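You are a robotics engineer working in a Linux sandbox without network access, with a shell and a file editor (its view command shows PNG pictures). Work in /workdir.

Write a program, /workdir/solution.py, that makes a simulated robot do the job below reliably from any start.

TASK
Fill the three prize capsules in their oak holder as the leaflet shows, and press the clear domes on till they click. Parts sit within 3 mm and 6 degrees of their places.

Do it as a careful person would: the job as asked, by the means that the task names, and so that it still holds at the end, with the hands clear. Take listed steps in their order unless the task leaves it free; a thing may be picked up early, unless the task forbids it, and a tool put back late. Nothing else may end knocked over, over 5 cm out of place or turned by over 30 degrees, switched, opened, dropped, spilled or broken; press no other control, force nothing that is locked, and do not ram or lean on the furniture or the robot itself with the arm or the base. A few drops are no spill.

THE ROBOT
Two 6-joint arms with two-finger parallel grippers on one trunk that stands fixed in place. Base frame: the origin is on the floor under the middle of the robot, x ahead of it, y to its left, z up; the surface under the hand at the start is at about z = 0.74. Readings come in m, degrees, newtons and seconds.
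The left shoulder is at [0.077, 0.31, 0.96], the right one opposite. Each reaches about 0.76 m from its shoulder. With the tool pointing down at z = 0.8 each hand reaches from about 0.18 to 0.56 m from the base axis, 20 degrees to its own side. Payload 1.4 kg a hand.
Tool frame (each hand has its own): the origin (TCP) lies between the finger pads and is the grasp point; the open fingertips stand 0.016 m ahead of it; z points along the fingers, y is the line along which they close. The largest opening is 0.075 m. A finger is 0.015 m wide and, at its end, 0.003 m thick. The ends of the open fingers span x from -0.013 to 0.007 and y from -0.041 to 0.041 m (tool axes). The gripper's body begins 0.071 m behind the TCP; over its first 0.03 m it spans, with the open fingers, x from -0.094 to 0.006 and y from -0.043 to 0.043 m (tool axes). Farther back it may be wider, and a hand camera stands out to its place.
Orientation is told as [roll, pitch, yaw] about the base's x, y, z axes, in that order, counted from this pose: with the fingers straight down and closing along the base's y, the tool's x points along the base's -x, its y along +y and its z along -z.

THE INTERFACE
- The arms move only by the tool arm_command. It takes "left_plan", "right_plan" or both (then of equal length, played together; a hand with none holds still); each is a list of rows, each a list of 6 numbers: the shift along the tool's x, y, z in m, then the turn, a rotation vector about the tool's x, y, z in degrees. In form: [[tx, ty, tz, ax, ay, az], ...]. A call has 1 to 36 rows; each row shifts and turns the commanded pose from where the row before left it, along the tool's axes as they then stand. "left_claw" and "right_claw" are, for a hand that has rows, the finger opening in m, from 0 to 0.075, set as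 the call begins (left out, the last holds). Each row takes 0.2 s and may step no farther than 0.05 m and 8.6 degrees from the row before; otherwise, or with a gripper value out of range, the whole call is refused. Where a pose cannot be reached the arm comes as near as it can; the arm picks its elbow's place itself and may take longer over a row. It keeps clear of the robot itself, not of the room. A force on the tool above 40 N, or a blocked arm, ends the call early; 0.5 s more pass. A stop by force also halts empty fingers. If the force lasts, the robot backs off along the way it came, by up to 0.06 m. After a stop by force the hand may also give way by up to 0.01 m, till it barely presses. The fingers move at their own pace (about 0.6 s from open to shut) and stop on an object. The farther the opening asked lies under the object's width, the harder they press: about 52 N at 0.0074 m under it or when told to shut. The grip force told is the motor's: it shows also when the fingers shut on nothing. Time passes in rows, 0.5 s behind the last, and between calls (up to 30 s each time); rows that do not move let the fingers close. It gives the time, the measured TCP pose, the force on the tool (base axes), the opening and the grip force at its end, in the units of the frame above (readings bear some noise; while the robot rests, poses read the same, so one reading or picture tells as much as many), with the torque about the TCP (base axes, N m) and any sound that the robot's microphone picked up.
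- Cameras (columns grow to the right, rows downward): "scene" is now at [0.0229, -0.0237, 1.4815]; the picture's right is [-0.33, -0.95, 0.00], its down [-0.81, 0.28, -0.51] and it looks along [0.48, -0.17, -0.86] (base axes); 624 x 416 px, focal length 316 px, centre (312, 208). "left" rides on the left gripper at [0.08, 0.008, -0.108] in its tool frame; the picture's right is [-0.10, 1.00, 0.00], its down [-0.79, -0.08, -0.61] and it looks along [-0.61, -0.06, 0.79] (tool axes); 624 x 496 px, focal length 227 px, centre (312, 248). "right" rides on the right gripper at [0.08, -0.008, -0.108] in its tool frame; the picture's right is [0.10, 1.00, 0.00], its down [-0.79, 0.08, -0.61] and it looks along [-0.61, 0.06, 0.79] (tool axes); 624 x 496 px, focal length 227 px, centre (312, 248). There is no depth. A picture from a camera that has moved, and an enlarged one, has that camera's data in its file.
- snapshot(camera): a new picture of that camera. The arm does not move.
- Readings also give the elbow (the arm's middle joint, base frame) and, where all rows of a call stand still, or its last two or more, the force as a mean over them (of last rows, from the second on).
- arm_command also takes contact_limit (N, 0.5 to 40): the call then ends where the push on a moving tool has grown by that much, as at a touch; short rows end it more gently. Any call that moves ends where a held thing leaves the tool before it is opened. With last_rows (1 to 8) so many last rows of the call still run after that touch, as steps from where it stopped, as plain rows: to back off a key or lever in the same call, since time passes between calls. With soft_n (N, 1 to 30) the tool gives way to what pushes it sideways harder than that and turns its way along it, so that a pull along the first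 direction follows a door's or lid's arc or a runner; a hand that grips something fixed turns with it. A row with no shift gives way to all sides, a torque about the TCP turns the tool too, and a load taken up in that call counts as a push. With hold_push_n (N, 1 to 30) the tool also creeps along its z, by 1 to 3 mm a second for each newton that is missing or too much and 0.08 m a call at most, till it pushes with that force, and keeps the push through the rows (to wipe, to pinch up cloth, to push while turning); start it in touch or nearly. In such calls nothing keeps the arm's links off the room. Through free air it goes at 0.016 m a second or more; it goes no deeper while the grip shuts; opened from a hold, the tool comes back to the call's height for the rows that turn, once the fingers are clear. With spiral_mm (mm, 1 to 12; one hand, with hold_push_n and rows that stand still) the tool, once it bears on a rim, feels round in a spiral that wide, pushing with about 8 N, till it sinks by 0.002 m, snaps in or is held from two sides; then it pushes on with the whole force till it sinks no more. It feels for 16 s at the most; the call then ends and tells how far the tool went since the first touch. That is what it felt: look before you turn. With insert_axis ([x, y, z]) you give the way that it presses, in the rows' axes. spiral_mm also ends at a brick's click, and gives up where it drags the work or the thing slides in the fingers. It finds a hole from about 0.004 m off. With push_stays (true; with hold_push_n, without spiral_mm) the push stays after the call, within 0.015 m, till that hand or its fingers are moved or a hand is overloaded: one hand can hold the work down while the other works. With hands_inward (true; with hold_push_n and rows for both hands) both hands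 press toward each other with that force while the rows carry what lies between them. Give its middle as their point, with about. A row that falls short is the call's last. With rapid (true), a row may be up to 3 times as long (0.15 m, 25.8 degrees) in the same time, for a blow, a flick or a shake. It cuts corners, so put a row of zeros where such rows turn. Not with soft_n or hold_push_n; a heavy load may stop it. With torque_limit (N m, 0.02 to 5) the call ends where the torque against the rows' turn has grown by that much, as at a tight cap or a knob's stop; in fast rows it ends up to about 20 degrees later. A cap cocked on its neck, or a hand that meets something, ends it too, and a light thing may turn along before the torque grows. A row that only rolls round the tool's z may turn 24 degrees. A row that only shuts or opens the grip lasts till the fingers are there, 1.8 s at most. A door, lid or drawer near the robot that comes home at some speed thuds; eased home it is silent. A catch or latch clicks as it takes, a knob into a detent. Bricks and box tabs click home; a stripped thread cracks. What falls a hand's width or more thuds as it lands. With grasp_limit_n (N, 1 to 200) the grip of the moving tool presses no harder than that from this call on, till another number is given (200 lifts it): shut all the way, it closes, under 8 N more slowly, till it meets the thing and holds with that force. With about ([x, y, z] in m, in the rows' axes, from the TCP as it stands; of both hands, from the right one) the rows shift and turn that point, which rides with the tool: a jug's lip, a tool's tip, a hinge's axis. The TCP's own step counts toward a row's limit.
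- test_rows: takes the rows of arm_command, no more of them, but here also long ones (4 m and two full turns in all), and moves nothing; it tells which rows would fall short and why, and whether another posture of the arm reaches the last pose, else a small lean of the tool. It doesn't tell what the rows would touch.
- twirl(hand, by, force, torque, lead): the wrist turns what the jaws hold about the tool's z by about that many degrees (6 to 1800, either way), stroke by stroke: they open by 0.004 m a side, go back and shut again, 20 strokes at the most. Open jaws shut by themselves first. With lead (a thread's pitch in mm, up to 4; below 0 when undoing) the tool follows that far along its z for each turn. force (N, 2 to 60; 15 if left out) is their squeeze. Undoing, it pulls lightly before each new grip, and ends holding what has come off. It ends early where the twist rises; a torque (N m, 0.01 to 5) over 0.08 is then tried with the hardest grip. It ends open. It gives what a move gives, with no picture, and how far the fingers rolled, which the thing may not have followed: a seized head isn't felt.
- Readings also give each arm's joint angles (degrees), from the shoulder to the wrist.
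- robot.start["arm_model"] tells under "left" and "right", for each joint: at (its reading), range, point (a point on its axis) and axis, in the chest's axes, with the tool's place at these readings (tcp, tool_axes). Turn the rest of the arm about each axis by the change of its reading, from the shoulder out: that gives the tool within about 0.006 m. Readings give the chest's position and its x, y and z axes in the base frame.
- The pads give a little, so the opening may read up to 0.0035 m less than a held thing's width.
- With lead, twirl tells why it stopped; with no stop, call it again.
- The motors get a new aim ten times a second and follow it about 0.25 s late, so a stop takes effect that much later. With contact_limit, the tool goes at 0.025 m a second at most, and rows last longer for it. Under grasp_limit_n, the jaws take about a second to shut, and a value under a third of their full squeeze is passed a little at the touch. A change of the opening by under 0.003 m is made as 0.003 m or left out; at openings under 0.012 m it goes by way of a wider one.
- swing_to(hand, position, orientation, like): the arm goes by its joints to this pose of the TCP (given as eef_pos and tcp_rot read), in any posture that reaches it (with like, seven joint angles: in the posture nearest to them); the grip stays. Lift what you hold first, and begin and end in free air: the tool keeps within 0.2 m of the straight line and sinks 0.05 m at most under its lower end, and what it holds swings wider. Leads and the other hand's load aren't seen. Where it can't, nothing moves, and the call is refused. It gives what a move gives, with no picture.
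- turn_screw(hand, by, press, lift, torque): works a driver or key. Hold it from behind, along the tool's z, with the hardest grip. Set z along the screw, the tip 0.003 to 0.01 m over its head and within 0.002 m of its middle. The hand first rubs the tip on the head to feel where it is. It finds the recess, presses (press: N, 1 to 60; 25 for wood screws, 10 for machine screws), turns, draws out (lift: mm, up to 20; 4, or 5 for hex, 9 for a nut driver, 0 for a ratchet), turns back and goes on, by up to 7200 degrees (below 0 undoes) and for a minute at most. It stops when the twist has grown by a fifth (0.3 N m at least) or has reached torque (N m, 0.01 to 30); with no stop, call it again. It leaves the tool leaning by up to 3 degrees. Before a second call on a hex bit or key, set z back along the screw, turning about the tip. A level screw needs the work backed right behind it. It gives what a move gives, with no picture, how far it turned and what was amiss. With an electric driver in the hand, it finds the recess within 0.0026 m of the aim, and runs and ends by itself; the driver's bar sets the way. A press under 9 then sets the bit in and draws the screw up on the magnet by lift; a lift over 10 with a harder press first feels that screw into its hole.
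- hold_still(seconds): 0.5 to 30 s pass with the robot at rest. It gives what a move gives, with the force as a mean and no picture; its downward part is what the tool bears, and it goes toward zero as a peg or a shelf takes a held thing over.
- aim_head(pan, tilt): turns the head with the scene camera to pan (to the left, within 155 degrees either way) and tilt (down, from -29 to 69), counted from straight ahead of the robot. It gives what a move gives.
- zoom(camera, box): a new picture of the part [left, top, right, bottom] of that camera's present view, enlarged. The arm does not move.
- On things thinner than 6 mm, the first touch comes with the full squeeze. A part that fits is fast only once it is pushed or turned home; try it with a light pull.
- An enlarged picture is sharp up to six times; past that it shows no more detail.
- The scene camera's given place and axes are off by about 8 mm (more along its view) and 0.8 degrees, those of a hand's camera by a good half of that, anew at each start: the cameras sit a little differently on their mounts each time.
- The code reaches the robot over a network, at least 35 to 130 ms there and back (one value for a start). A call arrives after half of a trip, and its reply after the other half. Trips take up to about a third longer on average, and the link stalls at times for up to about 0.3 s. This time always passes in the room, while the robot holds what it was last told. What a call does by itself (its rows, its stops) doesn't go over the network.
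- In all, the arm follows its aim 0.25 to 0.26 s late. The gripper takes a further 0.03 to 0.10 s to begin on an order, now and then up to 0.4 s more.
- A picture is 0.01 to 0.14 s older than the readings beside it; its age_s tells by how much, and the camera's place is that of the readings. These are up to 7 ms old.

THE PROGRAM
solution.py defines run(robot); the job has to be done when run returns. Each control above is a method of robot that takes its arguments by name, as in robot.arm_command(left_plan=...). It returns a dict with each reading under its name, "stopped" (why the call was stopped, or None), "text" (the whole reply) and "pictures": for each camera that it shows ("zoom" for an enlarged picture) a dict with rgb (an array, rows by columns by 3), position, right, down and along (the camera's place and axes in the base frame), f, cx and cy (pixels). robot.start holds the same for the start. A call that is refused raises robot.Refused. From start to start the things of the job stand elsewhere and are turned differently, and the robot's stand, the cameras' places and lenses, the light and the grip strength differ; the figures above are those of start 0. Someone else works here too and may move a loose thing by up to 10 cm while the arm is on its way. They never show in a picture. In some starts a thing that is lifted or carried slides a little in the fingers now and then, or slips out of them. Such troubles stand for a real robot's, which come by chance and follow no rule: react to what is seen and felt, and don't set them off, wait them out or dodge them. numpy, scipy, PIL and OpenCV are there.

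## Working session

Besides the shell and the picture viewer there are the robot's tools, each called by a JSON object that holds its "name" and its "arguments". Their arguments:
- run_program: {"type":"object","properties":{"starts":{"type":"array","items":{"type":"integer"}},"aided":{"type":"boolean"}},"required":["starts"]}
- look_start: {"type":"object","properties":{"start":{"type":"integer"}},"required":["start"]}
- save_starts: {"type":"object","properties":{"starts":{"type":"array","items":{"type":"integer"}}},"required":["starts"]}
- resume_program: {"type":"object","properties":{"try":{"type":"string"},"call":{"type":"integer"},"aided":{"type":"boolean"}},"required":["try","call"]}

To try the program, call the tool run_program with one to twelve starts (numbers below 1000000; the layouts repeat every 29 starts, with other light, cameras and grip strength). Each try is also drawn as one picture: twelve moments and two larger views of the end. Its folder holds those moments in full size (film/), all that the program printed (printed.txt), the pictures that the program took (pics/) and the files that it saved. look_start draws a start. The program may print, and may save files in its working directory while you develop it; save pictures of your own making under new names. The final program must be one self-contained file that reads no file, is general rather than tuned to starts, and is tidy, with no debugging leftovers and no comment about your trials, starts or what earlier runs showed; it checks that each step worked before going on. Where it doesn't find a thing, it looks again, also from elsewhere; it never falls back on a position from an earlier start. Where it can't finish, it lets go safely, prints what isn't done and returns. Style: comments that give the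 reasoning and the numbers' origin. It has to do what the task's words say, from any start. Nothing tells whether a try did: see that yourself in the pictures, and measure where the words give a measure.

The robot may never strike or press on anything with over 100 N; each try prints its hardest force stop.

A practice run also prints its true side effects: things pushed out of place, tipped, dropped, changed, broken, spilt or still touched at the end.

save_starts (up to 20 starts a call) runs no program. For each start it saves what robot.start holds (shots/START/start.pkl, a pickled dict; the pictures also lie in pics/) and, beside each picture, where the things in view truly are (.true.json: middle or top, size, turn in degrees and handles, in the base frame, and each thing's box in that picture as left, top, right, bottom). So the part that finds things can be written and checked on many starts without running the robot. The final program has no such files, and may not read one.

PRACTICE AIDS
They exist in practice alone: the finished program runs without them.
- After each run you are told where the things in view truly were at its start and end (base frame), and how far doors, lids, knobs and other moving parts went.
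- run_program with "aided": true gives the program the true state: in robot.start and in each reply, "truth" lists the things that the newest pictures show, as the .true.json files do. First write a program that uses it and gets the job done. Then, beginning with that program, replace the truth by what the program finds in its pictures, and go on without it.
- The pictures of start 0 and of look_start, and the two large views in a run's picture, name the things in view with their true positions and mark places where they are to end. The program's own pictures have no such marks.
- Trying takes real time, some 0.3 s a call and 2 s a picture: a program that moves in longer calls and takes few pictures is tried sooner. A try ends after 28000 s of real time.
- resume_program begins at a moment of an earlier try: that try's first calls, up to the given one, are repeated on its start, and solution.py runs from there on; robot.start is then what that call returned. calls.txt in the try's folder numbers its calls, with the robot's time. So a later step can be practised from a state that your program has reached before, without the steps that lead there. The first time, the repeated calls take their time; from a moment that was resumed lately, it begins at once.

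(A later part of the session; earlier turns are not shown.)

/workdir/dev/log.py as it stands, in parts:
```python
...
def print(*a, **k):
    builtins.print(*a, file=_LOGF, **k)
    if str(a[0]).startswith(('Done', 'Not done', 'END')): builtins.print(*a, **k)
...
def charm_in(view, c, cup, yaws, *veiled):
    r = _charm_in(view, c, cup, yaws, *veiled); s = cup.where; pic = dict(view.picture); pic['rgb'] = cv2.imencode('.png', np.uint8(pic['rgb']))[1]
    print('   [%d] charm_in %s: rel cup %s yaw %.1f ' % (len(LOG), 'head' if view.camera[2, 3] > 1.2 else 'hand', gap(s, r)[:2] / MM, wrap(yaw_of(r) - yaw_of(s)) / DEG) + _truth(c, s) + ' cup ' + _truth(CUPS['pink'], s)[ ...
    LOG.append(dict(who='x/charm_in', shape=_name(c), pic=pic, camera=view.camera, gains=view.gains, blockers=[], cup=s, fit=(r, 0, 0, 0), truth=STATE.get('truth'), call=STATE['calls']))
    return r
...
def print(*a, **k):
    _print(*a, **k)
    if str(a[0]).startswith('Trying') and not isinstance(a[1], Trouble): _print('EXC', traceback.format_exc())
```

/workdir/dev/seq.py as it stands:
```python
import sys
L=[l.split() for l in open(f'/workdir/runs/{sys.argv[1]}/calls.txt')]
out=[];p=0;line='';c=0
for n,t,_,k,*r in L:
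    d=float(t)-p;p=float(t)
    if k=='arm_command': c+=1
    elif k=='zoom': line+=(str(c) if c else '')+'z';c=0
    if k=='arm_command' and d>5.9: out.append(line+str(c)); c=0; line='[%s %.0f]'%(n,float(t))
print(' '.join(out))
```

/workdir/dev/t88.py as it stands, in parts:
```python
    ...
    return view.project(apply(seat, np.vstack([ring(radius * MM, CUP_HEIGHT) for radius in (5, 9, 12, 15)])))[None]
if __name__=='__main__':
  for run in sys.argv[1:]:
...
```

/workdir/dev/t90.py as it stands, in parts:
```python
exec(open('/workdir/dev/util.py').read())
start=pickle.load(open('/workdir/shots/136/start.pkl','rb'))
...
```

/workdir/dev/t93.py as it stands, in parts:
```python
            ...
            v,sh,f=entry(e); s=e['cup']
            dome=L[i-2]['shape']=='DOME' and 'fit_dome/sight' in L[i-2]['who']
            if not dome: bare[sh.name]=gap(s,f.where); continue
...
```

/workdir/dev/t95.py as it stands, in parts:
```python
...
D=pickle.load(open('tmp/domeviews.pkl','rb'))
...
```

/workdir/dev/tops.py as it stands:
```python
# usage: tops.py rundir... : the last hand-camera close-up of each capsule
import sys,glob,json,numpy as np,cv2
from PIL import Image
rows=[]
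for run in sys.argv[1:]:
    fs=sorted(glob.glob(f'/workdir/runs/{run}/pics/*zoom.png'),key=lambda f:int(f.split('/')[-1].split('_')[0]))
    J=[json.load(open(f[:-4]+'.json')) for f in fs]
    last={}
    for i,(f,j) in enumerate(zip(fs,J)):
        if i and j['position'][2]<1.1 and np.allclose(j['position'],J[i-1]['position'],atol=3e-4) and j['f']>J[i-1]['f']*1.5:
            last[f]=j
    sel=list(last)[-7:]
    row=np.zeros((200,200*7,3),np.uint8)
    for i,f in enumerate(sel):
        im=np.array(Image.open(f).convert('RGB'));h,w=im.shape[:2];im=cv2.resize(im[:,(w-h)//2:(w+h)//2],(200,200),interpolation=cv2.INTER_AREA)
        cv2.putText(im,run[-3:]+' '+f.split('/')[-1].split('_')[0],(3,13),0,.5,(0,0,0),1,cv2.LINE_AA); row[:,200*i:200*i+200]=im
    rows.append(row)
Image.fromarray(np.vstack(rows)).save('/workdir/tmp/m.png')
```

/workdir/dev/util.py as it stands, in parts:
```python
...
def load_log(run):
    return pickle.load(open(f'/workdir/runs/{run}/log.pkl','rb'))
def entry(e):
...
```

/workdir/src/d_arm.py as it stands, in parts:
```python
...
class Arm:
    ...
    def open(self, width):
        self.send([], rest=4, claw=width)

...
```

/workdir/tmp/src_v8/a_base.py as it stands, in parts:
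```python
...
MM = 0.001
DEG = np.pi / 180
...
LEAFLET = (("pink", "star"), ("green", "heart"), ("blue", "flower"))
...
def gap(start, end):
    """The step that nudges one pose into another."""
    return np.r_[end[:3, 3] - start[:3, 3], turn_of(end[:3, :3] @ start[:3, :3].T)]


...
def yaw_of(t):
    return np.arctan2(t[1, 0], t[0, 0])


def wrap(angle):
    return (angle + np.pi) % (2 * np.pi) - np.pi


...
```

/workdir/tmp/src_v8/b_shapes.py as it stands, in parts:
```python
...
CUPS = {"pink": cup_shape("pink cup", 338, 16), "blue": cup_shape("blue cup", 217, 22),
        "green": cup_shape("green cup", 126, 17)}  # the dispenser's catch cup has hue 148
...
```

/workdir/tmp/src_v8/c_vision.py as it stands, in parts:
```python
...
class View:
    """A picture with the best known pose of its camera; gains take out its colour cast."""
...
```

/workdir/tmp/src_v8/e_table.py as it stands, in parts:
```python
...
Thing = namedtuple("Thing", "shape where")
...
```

{"name": "run_program", "arguments": {"starts": [154,155,156,157,158,159,160,161,162,163]}}

```text
start 154: the program ran to its end; ended at 1780 s after 915 calls; force stops 0; side effects: none; picture: runs/079_start154/film.png
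truly, at the start (base frame, m): capsule cup middle [0.37, 0.144, 0.754], turned -18.0 degrees; puffy star charm middle [0.585, 0.124, 0.746], turned 17.0 degrees; capsule cup middle [0.515, 0.2, 0.754], turned -42.0 degrees; puffy heart charm middle [0.414, -0.015, 0.746], turned 159.0 degrees; puffy flower charm middle [0.631, -0.036, 0.746], turned 149.0 degrees; capsule dome middle [0.503, -0.216, 0.754], turned 133.0 degrees; capsule dome middle [0.61, 0.039, 0.754], turned 142.0 degrees; capsule dome middle [0.397, -0.119, 0.754], turned -133.0 degrees; dispenser tube middle [0.505, 0.395, 0.781], turned -90.0 degrees; gumball bead middle [0.425, 0.445, 0.764], turned -90.0 degrees; gumball bead middle [0.425, 0.495, 0.764], turned -90.0 degrees; puffy butterfly charm middle [0.551, -0.01, 0.746], turned -78.0 degrees; bead rest middle [0.425, 0.495, 0.747], turned -90.0 degrees; dispenser lid middle [0.505, 0.47, 0.746], turned -90.0 degrees; gumball bead middle [0.425, 0.545, 0.764], turned -90.0 degrees; catch cup middle [0.505, 0.545, 0.749], turned -90.0 degrees
truly, at the end (base frame, m): capsule cup middle [0.46, 0.095, 0.765], turned -21.0 degrees; puffy star charm middle [0.461, 0.095, 0.76], turned -91.0 degrees; capsule cup middle [0.46, 0.02, 0.765], turned -50.0 degrees; puffy heart charm middle [0.461, 0.02, 0.76], turned -89.0 degrees; capsule cup middle [0.46, -0.055, 0.765], turned 15.0 degrees; puffy flower charm middle [0.46, -0.055, 0.76], turned -90.0 degrees; capsule dome middle [0.46, 0.02, 0.787], turned 160.0 degrees; capsule dome middle [0.46, -0.055, 0.787], turned 136.0 degrees; capsule dome middle [0.46, 0.095, 0.787], turned -133.0 degrees; gumball bead middle [0.425, 0.495, 0.764], turned -90.0 degrees; gumball bead middle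 [0.425, 0.545, 0.764], turned -90.0 degrees; gumball bead middle [0.425, 0.445, 0.764], turned -90.0 degrees; bead rest middle [0.425, 0.495, 0.747], turned -90.0 degrees; dispenser tube middle [0.505, 0.395, 0.781], turned -90.0 degrees; catch cup middle [0.505, 0.545, 0.749], turned -90.0 degrees; dispenser lid middle [0.505, 0.47, 0.746], turned -90.0 degrees
Done: three capsules filled and clicked shut.

start 155: the program ran to its end; ended at 1292 s after 663 calls; force stops 0; side effects: none; picture: runs/079_start155/film.png
truly, at the start (base frame, m): capsule cup middle [0.578, 0.283, 0.754], turned -81.0 degrees; puffy star charm middle [0.36, 0.31, 0.746], turned -13.0 degrees; capsule cup middle [0.651, -0.001, 0.754], turned -21.0 degrees; puffy heart charm middle [0.669, 0.188, 0.746], turned 7.0 degrees; capsule cup middle [0.542, 0.387, 0.754], turned -171.0 degrees; puffy flower charm middle [0.382, 0.16, 0.746], turned -77.0 degrees; capsule dome middle [0.432, -0.133, 0.754], turned -168.0 degrees; capsule dome middle [0.511, -0.074, 0.754], turned 86.0 degrees; capsule dome middle [0.578, -0.104, 0.754], turned 74.0 degrees; puffy butterfly charm middle [0.601, 0.09, 0.746], turned -78.0 degrees
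truly, at the end (base frame, m): capsule cup middle [0.511, 0.195, 0.765], turned -90.0 degrees; puffy star charm middle [0.513, 0.194, 0.76], turned -90.0 degrees; capsule cup middle [0.511, 0.12, 0.765], turned -24.0 degrees; puffy heart charm middle [0.51, 0.12, 0.76], turned -89.0 degrees; capsule cup middle [0.511, 0.045, 0.765], turned 149.0 degrees; puffy flower charm middle [0.51, 0.046, 0.76], turned -92.0 degrees; capsule dome middle [0.511, 0.195, 0.787], turned -132.0 degrees; capsule dome middle [0.511, 0.12, 0.787], turned 112.0 degrees; capsule dome middle [0.511, 0.045, 0.787], turned 90.0 degrees; gumball bead middle [0.475, 0.545, 0.764], turned -90.0 degrees; gumball bead middle [0.475, 0.595, 0.764], turned -90.0 degrees; bead rest middle [0.475, 0.595, 0.747], turned -90.0 degrees; gumball bead middle [0.475, 0.645, 0.764], turned -90.0 degrees; dispenser tube middle [0.555, 0.495, 0.781], turned -90.0 degrees; dispenser lid middle [0.555, 0.57, 0.746], turned -90.0 degrees; catch cup middle [0.555, 0.645, 0.749], turned -90.0 degrees
Done: three capsules filled and clicked shut.

start 156: the program ran to its end; ended at 1729 s after 896 calls; force stops 0; side effects: none; picture: runs/079_start156/film.png
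truly, at the start (base frame, m): capsule cup middle [0.562, 0.152, 0.754], turned -134.0 degrees; puffy star charm middle [0.602, -0.361, 0.746], turned -51.0 degrees; capsule cup middle [0.325, -0.101, 0.754], turned -96.0 degrees; puffy heart charm middle [0.498, -0.336, 0.746], turned -135.0 degrees; capsule cup middle [0.579, 0.276, 0.754], turned -173.0 degrees; puffy flower charm middle [0.52, 0.07, 0.746], turned 125.0 degrees; capsule dome middle [0.59, 0.052, 0.754], turned -109.0 degrees; capsule dome middle [0.594, -0.424, 0.754], turned -154.0 degrees; capsule dome middle [0.455, -0.266, 0.754], turned 16.0 degrees; dispenser tube middle [0.505, 0.295, 0.781], turned -90.0 degrees; gumball bead middle [0.425, 0.345, 0.764], turned -90.0 degrees; gumball bead middle [0.425, 0.395, 0.764], turned -90.0 degrees; bead rest middle [0.425, 0.395, 0.747], turned -90.0 degrees; dispenser lid middle [0.505, 0.37, 0.746], turned -90.0 degrees; gumball bead middle [0.425, 0.445, 0.764], turned -90.0 degrees
truly, at the end (base frame, m): capsule cup middle [0.46, -0.005, 0.765], turned -158.0 degrees; puffy star charm middle [0.462, -0.005, 0.76], turned -89.0 degrees; capsule cup middle [0.461, -0.08, 0.765], turned -85.0 degrees; puffy heart charm middle [0.461, -0.08, 0.76], turned -90.0 degrees; capsule cup middle [0.46, -0.155, 0.765], turned -133.0 degrees; puffy flower charm middle [0.46, -0.154, 0.76], turned -90.0 degrees; capsule dome middle [0.46, -0.155, 0.787], turned -133.0 degrees; capsule dome middle [0.461, -0.08, 0.787], turned -123.0 degrees; capsule dome middle [0.46, -0.005, 0.787], turned 47.0 degrees; gumball bead middle [0.425, 0.445, 0.764], turned -90.0 degrees; gumball bead middle [0.425, 0.395, 0.764], turned -90.0 degrees; bead rest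 middle [0.425, 0.395, 0.747], turned -90.0 degrees; gumball bead middle [0.425, 0.345, 0.764], turned -90.0 degrees; catch cup middle [0.505, 0.445, 0.749], turned -90.0 degrees; dispenser lid middle [0.505, 0.37, 0.746], turned -90.0 degrees; dispenser tube middle [0.505, 0.295, 0.781], turned -90.0 degrees
Done: three capsules filled and clicked shut.

start 157: the program ran to its end; ended at 1384 s after 729 calls; force stops 0; side effects: none; picture: runs/079_start157/film.png
truly, at the start (base frame, m): capsule cup middle [0.362, 0.244, 0.754], turned 158.0 degrees; puffy star charm middle [0.604, 0.201, 0.746], turned 33.0 degrees; capsule cup middle [0.488, 0.372, 0.754], turned 136.0 degrees; puffy heart charm middle [0.338, 0.153, 0.746], turned -129.0 degrees; capsule cup middle [0.481, 0.217, 0.754], turned 25.0 degrees; puffy flower charm middle [0.433, -0.091, 0.746], turned -163.0 degrees; capsule dome middle [0.56, -0.168, 0.754], turned 73.0 degrees; capsule dome middle [0.416, -0.163, 0.754], turned 134.0 degrees; capsule dome middle [0.379, 0.011, 0.754], turned -108.0 degrees; dispenser tube middle [0.505, 0.445, 0.781], turned -90.0 degrees; gumball bead middle [0.425, 0.495, 0.764], turned -90.0 degrees; puffy butterfly charm middle [0.551, 0.04, 0.746], turned -78.0 degrees; gumball bead middle [0.425, 0.545, 0.764], turned -90.0 degrees; bead rest middle [0.425, 0.545, 0.747], turned -90.0 degrees; dispenser lid middle [0.505, 0.52, 0.746], turned -90.0 degrees; gumball bead middle [0.425, 0.595, 0.764], turned -90.0 degrees
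truly, at the end (base frame, m): capsule cup middle [0.459, 0.145, 0.765], turned 120.0 degrees; puffy star charm middle [0.461, 0.144, 0.76], turned -91.0 degrees; capsule cup middle [0.46, 0.069, 0.765], turned 133.0 degrees; puffy heart charm middle [0.46, 0.068, 0.76], turned -90.0 degrees; capsule cup middle [0.46, -0.005, 0.765], turned 39.0 degrees; puffy flower charm middle [0.46, -0.004, 0.76], turned -92.0 degrees; capsule dome middle [0.46, 0.069, 0.787], turned 97.0 degrees; capsule dome middle [0.46, -0.005, 0.787], turned 144.0 degrees; capsule dome middle [0.459, 0.145, 0.787], turned -97.0 degrees; gumball bead middle [0.425, 0.495, 0.764], turned -90.0 degrees; gumball bead middle [0.425, 0.545, 0.764], turned -90.0 degrees; gumball bead middle [0.425, 0.595, 0.764], turned -90.0 degrees; bead rest middle [0.425, 0.545, 0.747], turned -90.0 degrees; dispenser tube middle [0.505, 0.445, 0.781], turned -90.0 degrees; dispenser lid middle [0.505, 0.52, 0.746], turned -90.0 degrees; catch cup middle [0.505, 0.595, 0.749], turned -90.0 degrees
Done: three capsules filled and clicked shut.

start 158: the program ran to its end; ended at 1427 s after 736 calls; force stops 0; side effects: none; picture: runs/079_start158/film.png
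truly, at the start (base frame, m): capsule cup middle [0.566, 0.268, 0.754], turned -31.0 degrees; puffy star charm middle [0.618, -0.218, 0.746], turned 157.0 degrees; capsule cup middle [0.392, -0.051, 0.754], turned 28.0 degrees; puffy heart charm middle [0.305, 0.09, 0.746], turned 148.0 degrees; capsule cup middle [0.648, -0.121, 0.754], turned -158.0 degrees; puffy flower charm middle [0.569, 0.201, 0.746], turned 75.0 degrees; capsule dome middle [0.547, -0.28, 0.754], turned -29.0 degrees; capsule dome middle [0.392, -0.366, 0.754], turned 64.0 degrees; capsule dome middle [0.342, -0.196, 0.754], turned -14.0 degrees; gumball bead middle [0.425, 0.445, 0.764], turned -90.0 degrees; gumball bead middle [0.425, 0.395, 0.764], turned -90.0 degrees; gumball bead middle [0.425, 0.495, 0.764], turned -90.0 degrees; bead rest middle [0.425, 0.445, 0.747], turned -90.0 degrees; dispenser tube middle [0.505, 0.345, 0.781], turned -90.0 degrees; dispenser lid middle [0.505, 0.42, 0.746], turned -90.0 degrees; catch cup middle [0.505, 0.495, 0.749], turned -90.0 degrees
truly, at the end (base frame, m): capsule cup middle [0.46, 0.046, 0.765], turned -58.0 degrees; puffy star charm middle [0.46, 0.046, 0.76], turned -90.0 degrees; capsule cup middle [0.459, -0.03, 0.765], turned 75.0 degrees; puffy heart charm middle [0.459, -0.029, 0.76], turned -91.0 degrees; capsule cup middle [0.459, -0.106, 0.765], turned 121.0 degrees; puffy flower charm middle [0.458, -0.106, 0.76], turned -91.0 degrees; capsule dome middle [0.46, 0.046, 0.787], turned 11.0 degrees; capsule dome middle [0.459, -0.03, 0.787], turned 106.0 degrees; capsule dome middle [0.459, -0.106, 0.787], turned -9.0 degrees; gumball bead middle [0.425, 0.495, 0.764], turned -90.0 degrees; gumball bead middle [0.425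, 0.445, 0.764], turned -90.0 degrees; bead rest middle [0.425, 0.445, 0.747], turned -90.0 degrees; gumball bead middle [0.425, 0.395, 0.764], turned -90.0 degrees; catch cup middle [0.505, 0.495, 0.749], turned -90.0 degrees; dispenser lid middle [0.505, 0.42, 0.746], turned -90.0 degrees; dispenser tube middle [0.505, 0.345, 0.781], turned -90.0 degrees
Done: three capsules filled and clicked shut.

start 159: the program ran to its end; ended at 1869 s after 1013 calls; force stops 0; side effects: none; picture: runs/079_start159/film.png
truly, at the start (base frame, m): capsule cup middle [0.418, 0.196, 0.754], turned -124.0 degrees; puffy star charm middle [0.607, -0.213, 0.746], turned 108.0 degrees; capsule cup middle [0.384, 0.095, 0.754], turned 171.0 degrees; puffy heart charm middle [0.523, 0.068, 0.746], turned -78.0 degrees; capsule cup middle [0.379, -0.069, 0.754], turned -128.0 degrees; puffy flower charm middle [0.512, -0.155, 0.746], turned 105.0 degrees; capsule dome middle [0.53, 0.004, 0.754], turned 60.0 degrees; capsule dome middle [0.576, -0.362, 0.754], turned 84.0 degrees; capsule dome middle [0.4, -0.194, 0.754], turned -169.0 degrees; dispenser tube middle [0.505, 0.295, 0.781], turned -90.0 degrees; gumball bead middle [0.425, 0.345, 0.764], turned -90.0 degrees; gumball bead middle [0.425, 0.395, 0.764], turned -90.0 degrees; bead rest middle [0.425, 0.395, 0.747], turned -90.0 degrees; dispenser lid middle [0.505, 0.37, 0.746], turned -90.0 degrees; gumball bead middle [0.425, 0.445, 0.764], turned -90.0 degrees; puffy butterfly charm middle [0.551, -0.11, 0.746], turned -78.0 degrees
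truly, at the end (base frame, m): capsule cup middle [0.461, -0.005, 0.765], turned -75.0 degrees; puffy star charm middle [0.463, -0.006, 0.76], turned -94.0 degrees; capsule cup middle [0.46, -0.079, 0.765], turned 144.0 degrees; puffy heart charm middle [0.461, -0.079, 0.76], turned -91.0 degrees; capsule cup middle [0.461, -0.155, 0.765], turned 96.0 degrees; puffy flower charm middle [0.46, -0.154, 0.76], turned -89.0 degrees; capsule dome middle [0.461, -0.155, 0.787], turned 60.0 degrees; capsule dome middle [0.461, -0.005, 0.787], turned 130.0 degrees; capsule dome middle [0.46, -0.079, 0.787], turned -166.0 degrees; gumball bead middle [0.425, 0.445, 0.764], turned -90.0 degrees; gumball bead middle [0.425, 0.395, 0.764], turned -90.0 degrees; bead rest middle [0.425, 0.395, 0.747], turned -90.0 degrees; gumball bead middle [0.425, 0.345, 0.764], turned -90.0 degrees; catch cup middle [0.505, 0.445, 0.749], turned -90.0 degrees; dispenser lid middle [0.505, 0.37, 0.746], turned -90.0 degrees; dispenser tube middle [0.505, 0.295, 0.781], turned -90.0 degrees
Done: three capsules filled and clicked shut.

start 160: the program ran to its end; ended at 2417 s after 1172 calls; force stops 0; side effects: none; picture: runs/079_start160/film.png
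truly, at the start (base frame, m): capsule cup middle [0.576, 0.329, 0.754], turned -6.0 degrees; puffy star charm middle [0.589, -0.329, 0.746], turned -97.0 degrees; capsule cup middle [0.442, -0.022, 0.754], turned 67.0 degrees; puffy heart charm middle [0.63, 0.157, 0.746], turned 94.0 degrees; capsule cup middle [0.527, 0.241, 0.754], turned -115.0 degrees; puffy flower charm middle [0.622, 0.107, 0.746], turned 170.0 degrees; capsule dome middle [0.561, 0.162, 0.754], turned 164.0 degrees; capsule dome middle [0.603, -0.22, 0.754], turned 160.0 degrees; capsule dome middle [0.51, -0.132, 0.754], turned -20.0 degrees; dispenser tube middle [0.555, 0.395, 0.781], turned -90.0 degrees; gumball bead middle [0.475, 0.445, 0.764], turned -90.0 degrees
truly, at the end (base frame, m): capsule cup middle [0.51, 0.094, 0.765], turned -45.0 degrees; puffy star charm middle [0.511, 0.095, 0.76], turned -89.0 degrees; capsule cup middle [0.511, 0.019, 0.765], turned -175.0 degrees; puffy heart charm middle [0.511, 0.02, 0.76], turned -90.0 degrees; capsule cup middle [0.51, -0.055, 0.765], turned -68.0 degrees; puffy flower charm middle [0.51, -0.054, 0.76], turned -93.0 degrees; capsule dome middle [0.51, 0.094, 0.787], turned 135.0 degrees; capsule dome middle [0.511, 0.019, 0.787], turned -174.0 degrees; capsule dome middle [0.51, -0.055, 0.787], turned -78.0 degrees; gumball bead middle [0.475, 0.545, 0.764], turned -90.0 degrees; gumball bead middle [0.475, 0.495, 0.764], turned -90.0 degrees; gumball bead middle [0.475, 0.445, 0.764], turned -90.0 degrees; bead rest middle [0.475, 0.495, 0.747], turned -90.0 degrees; dispenser tube middle [0.555, 0.395, 0.781], turned -90.0 degrees; catch cup middle [0.555, 0.545, 0.749], turned -90.0 degrees; dispenser lid middle [0.555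, 0.47, 0.746], turned -90.0 degrees
Trying again: the green cup isn't where the head saw it
Not done: the flower shows 7.2 mm off its place.

start 161: the program ran to its end; ended at 1511 s after 788 calls; force stops 0; side effects: none; picture: runs/079_start161/film.png
truly, at the start (base frame, m): capsule cup middle [0.289, 0.154, 0.754], turned 98.0 degrees; puffy star charm middle [0.588, -0.201, 0.746], turned -142.0 degrees; capsule cup middle [0.456, 0.245, 0.754], turned -107.0 degrees; puffy heart charm middle [0.404, 0.1, 0.746], turned 19.0 degrees; capsule cup middle [0.535, 0.235, 0.754], turned -140.0 degrees; puffy flower charm middle [0.573, 0.141, 0.746], turned 50.0 degrees; capsule dome middle [0.555, -0.112, 0.754], turned 96.0 degrees; capsule dome middle [0.621, 0.078, 0.754], turned -62.0 degrees; capsule dome middle [0.382, -0.232, 0.754], turned 73.0 degrees; gumball bead middle [0.425, 0.495, 0.764], turned -90.0 degrees; gumball bead middle [0.425, 0.445, 0.764], turned -90.0 degrees; gumball bead middle [0.425, 0.545, 0.764], turned -90.0 degrees; bead rest middle [0.425, 0.495, 0.747], turned -90.0 degrees; dispenser tube middle [0.505, 0.395, 0.781], turned -90.0 degrees; dispenser lid middle [0.505, 0.47, 0.746], turned -90.0 degrees; catch cup middle [0.505, 0.545, 0.749], turned -90.0 degrees
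truly, at the end (base frame, m): capsule cup middle [0.461, 0.094, 0.765], turned 81.0 degrees; puffy star charm middle [0.462, 0.095, 0.76], turned -89.0 degrees; capsule cup middle [0.46, 0.019, 0.765], turned -131.0 degrees; puffy heart charm middle [0.461, 0.02, 0.76], turned -90.0 degrees; capsule cup middle [0.459, -0.055, 0.765], turned 170.0 degrees; puffy flower charm middle [0.459, -0.055, 0.76], turned -88.0 degrees; capsule dome middle [0.461, 0.094, 0.787], turned 119.0 degrees; capsule dome middle [0.459, -0.055, 0.787], turned -92.0 degrees; capsule dome middle [0.46, 0.019, 0.787], turned 100.0 degrees; gumball bead middle [0.425, 0.495, 0.764], turned -90.0 degrees; gumball bead middle [0.425, 0.545, 0.764], turned -90.0 degrees; gumball bead middle [0.425, 0.445, 0.764], turned -90.0 degrees; bead rest middle [0.425, 0.495, 0.747], turned -90.0 degrees; dispenser tube middle [0.505, 0.395, 0.781], turned -90.0 degrees; catch cup middle [0.505, 0.545, 0.749], turned -90.0 degrees; dispenser lid middle [0.505, 0.47, 0.746], turned -90.0 degrees
Trying again: the green cup isn't where the head saw it
Done: three capsules filled and clicked shut.

start 162: the program ran to its end; ended at 1789 s after 914 calls; force stops 0; side effects: none; picture: runs/079_start162/film.png
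truly, at the start (base frame, m): capsule cup middle [0.56, 0.232, 0.754], turned -35.0 degrees; puffy star charm middle [0.639, -0.153, 0.746], turned -128.0 degrees; capsule cup middle [0.433, 0.169, 0.754], turned 47.0 degrees; puffy heart charm middle [0.628, 0.11, 0.746], turned 164.0 degrees; capsule cup middle [0.469, 0.297, 0.754], turned -47.0 degrees; puffy flower charm middle [0.563, 0.083, 0.746], turned -107.0 degrees; capsule dome middle [0.439, -0.148, 0.754], turned -76.0 degrees; capsule dome middle [0.513, -0.135, 0.754], turned 109.0 degrees; capsule dome middle [0.617, -0.305, 0.754], turned 154.0 degrees; gumball bead middle [0.475, 0.495, 0.764], turned -90.0 degrees; gumball bead middle [0.475, 0.445, 0.764], turned -90.0 degrees; gumball bead middle [0.475, 0.545, 0.764], turned -90.0 degrees; bead rest middle [0.475, 0.495, 0.747], turned -90.0 degrees; dispenser tube middle [0.555, 0.395, 0.781], turned -90.0 degrees; dispenser lid middle [0.555, 0.47, 0.746], turned -90.0 degrees; catch cup middle [0.555, 0.545, 0.749], turned -90.0 degrees
truly, at the end (base frame, m): capsule cup middle [0.511, 0.095, 0.765], turned -51.0 degrees; puffy star charm middle [0.513, 0.094, 0.76], turned -92.0 degrees; capsule cup middle [0.51, 0.02, 0.765], turned 106.0 degrees; capsule cup middle [0.511, -0.054, 0.765], turned -56.0 degrees; puffy flower charm middle [0.51, -0.054, 0.76], turned -91.0 degrees; capsule dome middle [0.511, 0.095, 0.787], turned -50.0 degrees; capsule dome middle [0.511, -0.054, 0.787], turned 68.0 degrees; capsule dome middle [0.51, 0.02, 0.787], turned -170.0 degrees; gumball bead middle [0.475, 0.545, 0.764], turned -90.0 degrees; gumball bead middle [0.475, 0.495, 0.764], turned -90.0 degrees; gumball bead middle [0.475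, 0.445, 0.764], turned -90.0 degrees; bead rest middle [0.475, 0.495, 0.747], turned -90.0 degrees; dispenser tube middle [0.555, 0.395, 0.781], turned -90.0 degrees; catch cup middle [0.555, 0.545, 0.749], turned -90.0 degrees; dispenser lid middle [0.555, 0.47, 0.746], turned -90.0 degrees
Done: three capsules filled and clicked shut.

start 163: the program ran to its end; ended at 2446 s after 1307 calls; force stops 0; side effects: none; picture: runs/079_start163/film.png
truly, at the start (base frame, m): capsule cup middle [0.594, 0.215, 0.754], turned 18.0 degrees; puffy star charm middle [0.35, -0.204, 0.746], turned 96.0 degrees; capsule cup middle [0.538, -0.132, 0.754], turned -162.0 degrees; puffy heart charm middle [0.515, -0.063, 0.746], turned -146.0 degrees; capsule cup middle [0.497, 0.167, 0.754], turned 11.0 degrees; puffy flower charm middle [0.605, 0.05, 0.746], turned 122.0 degrees; capsule dome middle [0.543, 0.076, 0.754], turned 97.0 degrees; capsule dome middle [0.386, -0.01, 0.754], turned 148.0 degrees; capsule dome middle [0.454, -0.222, 0.754], turned 142.0 degrees; puffy butterfly charm middle [0.551, -0.01, 0.746], turned -78.0 degrees; dispenser tube middle [0.505, 0.395, 0.781], turned -90.0 degrees; gumball bead middle [0.425, 0.445, 0.764], turned -90.0 degrees; gumball bead middle [0.425, 0.495, 0.764], turned -90.0 degrees; bead rest middle [0.425, 0.495, 0.747], turned -90.0 degrees
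truly, at the end (base frame, m): capsule cup middle [0.46, 0.096, 0.765], turned 52.0 degrees; puffy star charm middle [0.46, 0.096, 0.76], turned -90.0 degrees; capsule cup middle [0.46, 0.02, 0.765], turned -142.0 degrees; puffy heart charm middle [0.46, 0.021, 0.76], turned -90.0 degrees; capsule cup middle [0.46, -0.055, 0.765], turned 50.0 degrees; puffy flower charm middle [0.459, -0.054, 0.76], turned -89.0 degrees; capsule dome middle [0.46, -0.055, 0.787], turned 89.0 degrees; capsule dome middle [0.46, 0.096, 0.787], turned 141.0 degrees; capsule dome middle [0.46, 0.02, 0.787], turned 171.0 degrees; gumball bead middle [0.425, 0.495, 0.764], turned -90.0 degrees; gumball bead middle [0.425, 0.545, 0.764], turned -90.0 degrees; gumball bead middle [0.425, 0.445, 0.764], turned -90.0 degrees; bead rest middle [0.425, 0.495, 0.747], turned -90.0 degrees; dispenser tube middle [0.505, 0.395, 0.781], turned -90.0 degrees; dispenser lid middle [0.505, 0.47, 0.746], turned -90.0 degrees; catch cup middle [0.505, 0.545, 0.749], turned -90.0 degrees
Trying again: the left arm was stopped: stopped in row 7 (left hand): the held thing left the tool; the commanded pose is now the measured one
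Not done: the star shows 6.3 mm off its place.
```

```bash
cd /workdir; sed -i 's/\[-7:\]/[-N:]/; s/200\*7/200*N/; s/^rows=\[\]/rows=[]; import os; N=int(os.environ.get("N",7))/' dev/tops.py; N=8 python3 dev/tops.py 079_start160 079_start162 079_start163; python3 dev/seq.py 079_start160 | cut -c700-; python3 dev/seq.py 079_start163 | cut -c600-; grep -n "def charm_in" -B32 -A60 src/c_vision.py src/e_table.py | cut -d- -f3- | cut -c1-130
```

```text
zz1 [629 1299]z9zz2z8 [655 1347]zzzz1 [660 1357]zz1z20 [686 1420]zzzz1 [691 1430]zz2z14 [712 1476]zzzz1 [717 1486]zz2 [722 1501]zzzzz1 [728 1513]z8zz2z7 [752 1561]1zzzz1 [758 1574]1zz2 [764 1587]z17 [783 1634]1zzzz1 [789 1646]1zz2 [795 1661]1zzzzz1 [802 1674]z9zz2z6 [826 1720]1zzzz1 [832 1731]zz1 [836 1743]z9z9 [858 1788]1zzzzz1 [865 1801]1z8zz1z7 [889 1847]1zzzz1 [895 1858]zz2 [900 1871]1z9z9 [923 1917]1zzzzzzz1 [932 1929]zz1 [936 1940]z18 [956 1976]zz2 [961 1988]zzz1 [965 2000]1z8zz2z11 [994 2053]1zzzz1 [1000 2064]zz3z9z9 [1028 2123]1zzzzz1 [1035 2136]1z7zz1z11 [1062 2187]1zzzz1 [1068 2198]zz2 [1073 2211]1z13z9 [1100 2263]1zzzzz1 [1107 2277]1z7zz2z6 [1130 2322]1zzzz1 [1136 2333]zz2 [1141 2346]1z17 [1161 2393]1zzzz1 [1167 2404]zz2
z1z10z9 [809 1469]zzzzz1 [815 1481]z9zz1z6 [838 1524]zzzz1 [843 1535]zz1z10z8 [869 1585]zzzzz1 [875 1597]z11zz2z7 [902 1645]zzzz1 [907 1656]zz1z13z10 [938 1713]zzzzz1 [944 1725]z9zz1z8 [969 1772]zzzz1 [974 1782]zz1z11z8 [1001 1834]zzzzzzz1 [1009 1845]zz1z17zz1z21zz2 [1064 1940]zzz1 [1068 1952]z10zz2z12 [1099 2007]zzzz1 [1104 2018]zz1z16 [1126 2065]zzzz1 [1131 2076]zz2 [1136 2087]zzzzz1 [1142 2097]z8zz1z11 [1169 2148]1zzzz1 [1175 2161]zz2 [1180 2172]1z20 [1203 2224]1zzzz1 [1209 2237]zz2 [1214 2249]zzzzz1 [1220 2261]z8 [1231 2288]zzzzz1 [1237 2300]z11zz1z9 [1265 2355]1zzzz1 [1271 2367]1zz1z19 [1297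 2421]zzzz1 [1302 2433]zz2
    return best


def variants(where, rises=(0,), yaws=(0,)):
    """The pose raised by each rise (mm) and turned by each yaw (degrees)."""
    return [nudged(where, np.r_[UP * rise * MM, UP * yaw * DEG]) for rise in rises for yaw in yaws]


def loop_signs(view, charm, poses):
    """For each of these poses of a charm, what its loop's place says for it (below 0: against).

    The loop is a shiny ring of 1.75 mm radius. From afar it is a glint just outside the outline,
    from near by a ridge that runs all the way round. What is out of sight counts neither way.
    """
    scale = view.scale(poses[0][:3, 3])
    grey = cv2.GaussianBlur(view.tone.mean(2), (0, 0), 0.1 * MM * scale)
    glint = np.abs(grey - cv2.medianBlur(np.uint8(grey * 15), 2 * int(MM * scale) + 1) / np.float32(15))
    margin = np.ones((2 * int(0.5 * MM * scale + 1) + 1,) * 2)
    shifts = level_grid(1 * MM, 0.25 * MM)[:, None]
    signs = []
    for where in poses:
        rings = [apply(where, charm.loop + shifts + ring(r * MM, 0, count=32)) for r in (0.9, 1.75, 2.6)]
        pixels, free = view.project(rings[1]), view.uncovered(placed(charm, where))
        in_sight = ~view.hides(rings[1].reshape(-1, 3)).reshape(pixels.shape[:2])
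        inner, on, outer = (sample(view.tone, view.project(points)) for points in rings)
        ridge = np.sqrt(np.clip(((on - inner) * (on - outer)).sum(-1), 0, 1))
        as_ring = np.mean((ridge - 0.12) * sample(free, pixels) * in_sight, 1).max()
        as_glint = np.mean((sample(glint, pixels) - 0.15) * sample(cv2.erode(free, margin), pixels) * in_sight)
        signs.append(as_glint + 0.6 * as_ring)
    return np.array(signs)


src/c_vision.py:350:def charm_in(view, charm, cup, yaws, veiled=False):
    """The pose of the charm on the floor of this cup (a Thing), at one of these yaws (degrees).

    In there its sides are too dark for edges, so its lit top is matched as an area, in the
    picture redrawn as if seen from straight above. The loop decides between like ways round.
    """
    cell, half, reach = 0.15 * MM, 130, 40  # the last two in cells
    ticks = np.arange(-half, half + 1) * cell
    plane = np.dstack([*np.meshgrid(ticks, ticks), np.full((len(ticks),) * 2, CUP_FLOOR + 11.2 * MM)])
    pixels = view.project(apply(cup.where, plane))
    at_rim = view.on_level(pixels, cup.where[2, 3] + CUP_HEIGHT) - cup.where[:3, 3]
    in_sight = np.hypot(at_rim[..., 0], at_rim[..., 1]) < CUP_MOUTH - 1 * MM
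    own, other = (np.cos((shape.colour[0] - np.array([0, 120, 240])) * DEG) for shape in (charm, cup.shape))
    tint = sample(view.rgb, pixels) @ (own - other)  # above 0 for the charm's colour, below for the cup's
    if veiled:  # through a dome the colours are so faint that its own tint counts; over half in sight is cup
        tint -= np.percentile(tint[in_sight], 40)
    share = np.clip((tint / max(np.percentile(tint[in_sight], 90), 1) - 0.1) / 0.8, 0, 1) * in_sight
    votes, scores, poses = np.float32(2 * share - in_sight), [], []
    for yaw in np.multiply(yaws, DEG):
        face = np.zeros((2 * (half - reach) + 1,) * 2, np.uint8)
        for sector in charm.face:
            corners = sector @ turn(UP * yaw)[:2, :2].T / cell + half - reach
            cv2.fillConvexPoly(face, np.int32(hull_of(corners) * 16), 1, shift=4)
        match = cv2.matchTemplate(votes, cv2.GaussianBlur(np.float32(face), (0, 0), 2), cv2.TM_CCORR)
        _, score, _, place = cv2.minMaxLoc(match)
        scores.append(score / max(share.sum(), 1))
        poses.append(cup.where @ upright([*(np.array(place) - reach) * cell, CUP_FLOOR], yaw))
    scores = np.array(scores)
    best = np.flatnonzero(scores >= maximum_filter1d(scores, 61, mode="wrap"))
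    ways = [(scores[k], way) for k in best for way in ways_round(charm, poses[k])]
    signs = loop_signs(view.behind(rim_pieces(cup.where)), charm, [way for _, way in ways])
    return ways[np.argmax([score for score, _ in ways] + 0.5 * signs)][1]


def dome_in(view, goal):
    """Where a dome hangs that has missed this goal: from above it is a milky disc, however it tilts."""
    shifts = level_grid(20 * MM, 0.5 * MM)[:, None]
    inner, outer = (sample(view.tone.min(2), view.project(apply(goal, ring(radius, 12 * MM)) + shifts))
                    for radius in (DOME.radius - 1.5 * MM, DOME.radius + 1.5 * MM))
    return shifted(goal, shifts[(inner - outer).mean(1).argmax(), 0])


def ways_round(charm, where):
    """The poses in which a charm has the same outline as in this one."""
    return variants(where, yaws=np.arange(charm.folds) * 360 / charm.folds)
```

View /workdir/tmp/m.png

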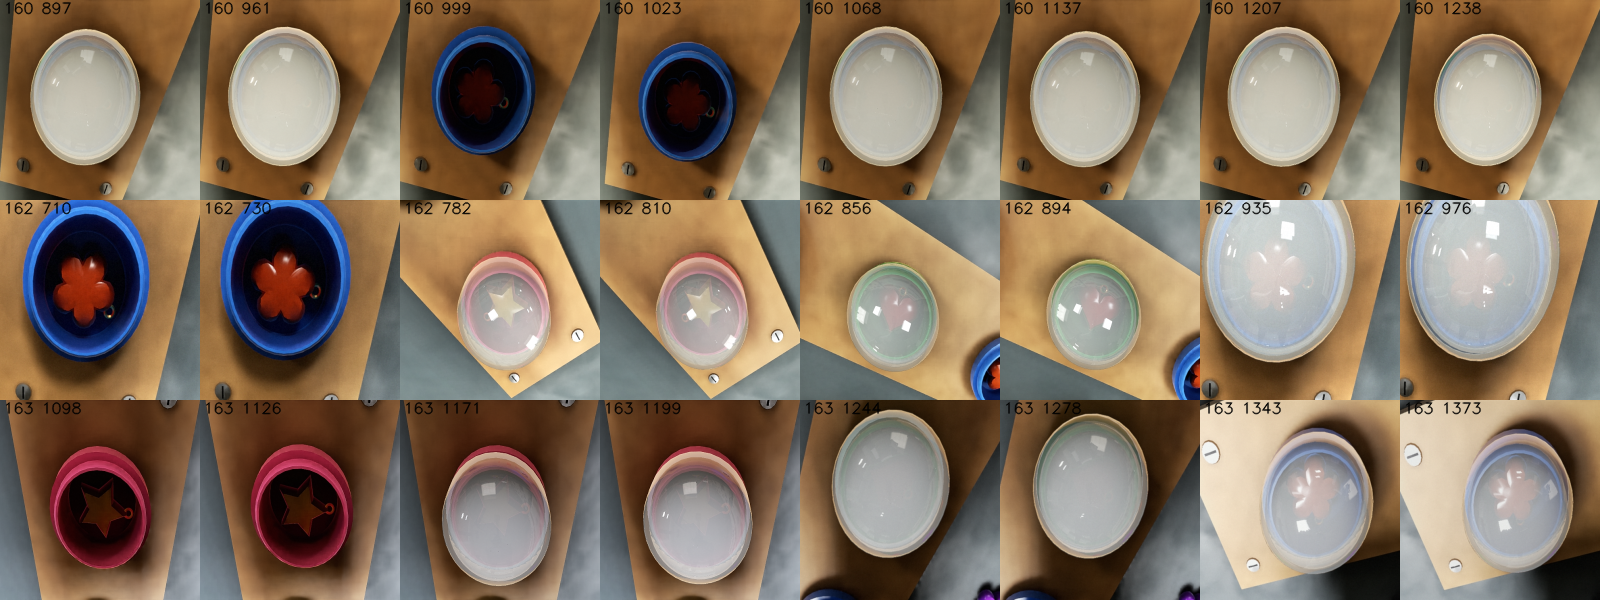

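```bash
cd /workdir && export OMP_NUM_THREADS=1 OPENBLAS_NUM_THREADS=1 && nproc && sed -n 60,75p dev/util.py && grep -n "class Head" -A75 src/e_table.py | cut -d- -f2- && cat > dev/t91.py <<'E'
exec(open('/workdir/dev/util.py').read())
import inspect
src=open('/workdir/src/c_vision.py').read(); a=src.index('def charm_in'); b=src.index('def dome_in')
exec(src[a:b].replace('def charm_in','def probe').replace("    best = np.flat","    return np.percentile(tint[in_sight],90), scores.max(), poses[scores.argmax()]\n    best = np.flat"))
def rel(c,w,s): return gap(s,w)[:2]/MM, wrap((yaw_of(w)-yaw_of(s))*c.folds)/c.folds/DEG
def one(run):
    L=load_log(run); out=[]
    for i,e in enumerate(L):
        if e['who'].endswith('fit_dome/sight'):
            h=next((x for x in L[i+1:i+4] if x['who']=='x/charm_in'),None)
            if h is None: continue
            c=eval(h['shape']); cup=CUPS[[k for k,v in LEAFLET if v==c.name][0]]; row=[run,i,c.name]
            for x in (h,e):
                p=dict(x['pic']); p['rgb']=cv2.imdecode(p['rgb'],1); v=View(p,x['camera'],x['gains'])
                con,sc,w=probe(v,c,Thing(cup,h['cup']),range(-30,31),True); d,y=rel(c,w,h['cup']); row+=[con,sc,*d,y]
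            out.append(row)
    return out
if __name__=='__main__':
    import os,multiprocessing as mp
    runs=[r for r in sorted(os.listdir('/workdir/runs')) if r[:3] in ('068','069','078')]
    R=sum(mp.Pool(4).map(one,runs),[]); pickle.dump(R,open('/workdir/tmp/veil.pkl','wb'))
    A=np.array([r[3:] for r in R]); print(len(A))
    for name,k in (('hand con',0),('hand score',1),('head con',5),('head score',6)): print(name,np.percentile(A[:,k],[0,2,10,50,90]))
    for n in ('star','heart','flower'):
        m=np.array([r[2]==n for r in R]); D=A[m,7:10]-A[m,2:5]; print(n,'head-hand mean',D.mean(0),'sd',D.std(0),'max',np.abs(D).max(0))
    for k in np.argsort(A[:,0])[:14]: print(R[k][:3],A[k])
    for k in np.argsort(A[:,1])[:6]: print(R[k][:3],A[k])
E
time python3 dev/t91.py
```

```text
1
    return pickle.load(open(f'/workdir/runs/{run}/log.pkl','rb'))
def entry(e):
    pic=dict(e['pic']); pic['rgb']=cv2.imdecode(pic['rgb'],1)
    v=View(pic,e['camera'],e['gains']).behind(e['blockers'])
    up={u.name:u for u in UPTURNED.values()}; up['tube']=TUBE
    return v,(up[e['shape']] if e['shape'] in up else eval(e['shape']) if e['shape']!='fingertips' else None),Fit(*e['fit'])
168:class Head:
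    """The head camera. The holder, level on the table, fixes its pose and so the world's frame."""

    def __init__(self, robot):
        self.robot, self.holder = robot, None

    def aim(self, pan, tilt):
        """Turn the head and find the holder from there; gives whether it was found."""
        self.robot.aim_head(pan=pan, tilt=tilt)
        self.robot.hold_still(seconds=0.5)
        wide = self.robot.snapshot(camera="scene")["pictures"]["scene"]
        self.camera, self.lens = given_camera(wide), (wide["f"], np.array([wide["cx"], wide["cy"]]))
        view = View(wide, self.camera)
        guesses = [guess for y in (-0.15, 0.15)
                   for guess in variants(upright([0.46, y, TABLE]), yaws=range(-40, 41, 4))]
        rough = max((search(view, HOLDER, guess, 0.15, 5 * MM) for guess in guesses), key=lambda f: f[0])[1]
        picture = self.picture(around(HOLDER, rough, 50 * MM))
        self.gains = white_balance(picture)
        found = hunt(View(picture, self.camera), HOLDER, variants(rough, (-16, -8, 0, 8, 16), (-2, 0, 2)),
                     spread(20, 12, 0.8, 3), 12 * MM, 2 * MM)
        if found.support < 0.6:
            return False
        if self.holder is None:
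            self.holder = upright([*found.where[:2, 3], TABLE], yaw_of(found.where))
        self.camera = self.holder @ inverse(found.where) @ self.camera
        return True

    def picture(self, points):
        return enlarged(self.robot, "scene", self.camera, *self.lens, points)

    def look(self, points):
        return View(self.picture(points), self.camera, self.gains)

    def panorama(self, near, far):
        """The table from x = near to far, put together from two enlarged pictures."""
        ends = apply(inverse(self.camera), [[near, 0, TABLE], [far, 0, TABLE]])
        top, bottom = np.sort(ends[:, 1] / ends[:, 2])  # as tangents, like the width
        width = 1.49 * (bottom - top)  # a picture is half again as wide as it is high
        halves = [[[start, top, 1], [start + width, bottom, 1]] for start in (0.01 - width, -0.01)]
        pictures = [self.picture(apply(self.camera, corners)) for corners in halves]
        return View(stitched(pictures), self.camera, white_balance(pictures[0]))


def stitched(pictures):
    """Pictures of one camera, from left to right, as one; each is exposed like its neighbour."""
    first = pictures[0]
    focal, (rows, columns) = first["f"], first["rgb"].shape[:2]
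    last_start = int(first["cx"] - pictures[-1]["cx"] * focal / pictures[-1]["f"])
    whole = np.zeros((rows, last_start + columns - 1, 3), np.float32)
    for picture in pictures:
        scale = focal / picture["f"]
        shift = np.array([first[centre] - scale * picture[centre] for centre in ("cx", "cy")]) + (scale - 1) / 2
        tile = cv2.warpAffine(np.float32(picture["rgb"]), np.c_[scale * np.eye(2), shift], whole.shape[1::-1],
                              flags=cv2.INTER_CUBIC, borderMode=cv2.BORDER_REPLICATE)
        left = max(int(shift[0]) + 2, 0) * (picture is not first)
        if left:
            tile *= np.median(whole[:, left:left + 4], (0, 1)) / np.median(tile[:, left:left + 4], (0, 1))
        whole[:, left:] = tile[:, left:]
    return dict(first, rgb=np.maximum(whole, 0))


179
hand con [ 4.97  5.1   7.48 21.06 46.3 ]
hand score [0.36 0.44 0.49 0.67 0.75]
head con [10.46 14.74 17.95 40.4  75.77]
head score [0.56 0.61 0.67 0.73 0.78]
star head-hand mean [-0.32 -0.39  0.29] sd [0.19 0.34 1.  ] max [1.2  1.35 4.  ]
heart head-hand mean [-0.42 -0.43  0.79] sd [0.32 0.41 1.39] max [1.5 1.2 5. ]
flower head-hand mean [-0.32 -0.33 -0.2 ] sd [0.32 0.35 1.09] max [1.2  1.35 3.  ]
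['068_start123', 149, 'star'] [ 4.97  0.5   1.05  0.31 -1.   14.8   0.72  0.6   0.16 -1.  ]
['068_start123', 199, 'star'] [ 5.01  0.5  -0.92  1.94 -1.   14.99  0.74 -1.51  1.49  0.  ]
['068_start123', 269, 'star'] [ 5.04  0.47 -0.77  1.64  0.   13.97  0.74 -1.21  1.19  2.  ]
['069_start127', 154, 'star'] [ 5.06  0.36 -0.45  0.75 -3.   10.46  0.61 -0.75 -0.3  -1.  ]
['069_start123', 149, 'star'] [ 5.14  0.47  0.3   0.   -1.   14.67  0.7  -0.14 -0.75 -1.  ]
['069_start127', 150, 'star'] [ 5.34  0.38  0.31  1.35 -1.   10.86  0.6   0.    0.45 -3.  ]
['068_start123', 301, 'star'] [ 5.41  0.5  -0.01  1.5   0.   15.    0.75 -0.46  1.05  0.  ]
['068_start123', 181, 'star'] [ 5.45  0.5  -0.17  1.8   1.   15.56  0.74 -0.61  1.34  0.  ]
['068_start123', 251, 'star'] [ 5.52  0.48  0.29  1.2   1.   15.6   0.72 -0.16  0.75  1.  ]
['068_start123', 319, 'star'] [ 5.53  0.48 -0.91  1.49  1.   15.04  0.74 -1.36  0.89  2.  ]
['069_start123', 153, 'star'] [ 5.64  0.5   0.89  0.76 -1.   14.84  0.74  0.3   0.45 -1.  ]
['069_start131', 182, 'flower'] [ 5.76  0.51  0.3   0.6   0.   75.47  0.73 -0.3  -0.45  0.  ]
['069_start131', 178, 'flower'] [ 6.23  0.55 -0.6   1.5  -2.   79.02  0.76 -1.2   0.45 -1.  ]
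['078_start148', 141, 'star'] [ 6.84  0.51 -2.39 -0.48  0.   25.35  0.57 -2.54 -1.08  2.  ]
['069_start127', 154, 'star'] [ 5.06  0.36 -0.45  0.75 -3.   10.46  0.61 -0.75 -0.3  -1.  ]
['069_start127', 150, 'star'] [ 5.34  0.38  0.31  1.35 -1.   10.86  0.6   0.    0.45 -3.  ]
['068_start120', 215, 'flower'] [22.5   0.39  0.45 -0.01  0.   49.78  0.76  0.6   0.14 -1.  ]
['068_start121', 131, 'star'] [13.56  0.44  1.35  0.29 -3.   23.45  0.72  0.6  -0.01 -3.  ]
['069_start131', 143, 'star'] [18.02  0.45 -0.   -1.35  1.   22.35  0.7  -0.3  -1.5   0.  ]
['078_start150', 135, 'star'] [ 6.93  0.45 -0.45 -0.75  3.   19.27  0.71 -0.76 -1.2   4.  ]
real	0m46.324s
user	1m16.609s
sys	0m2.695s
```

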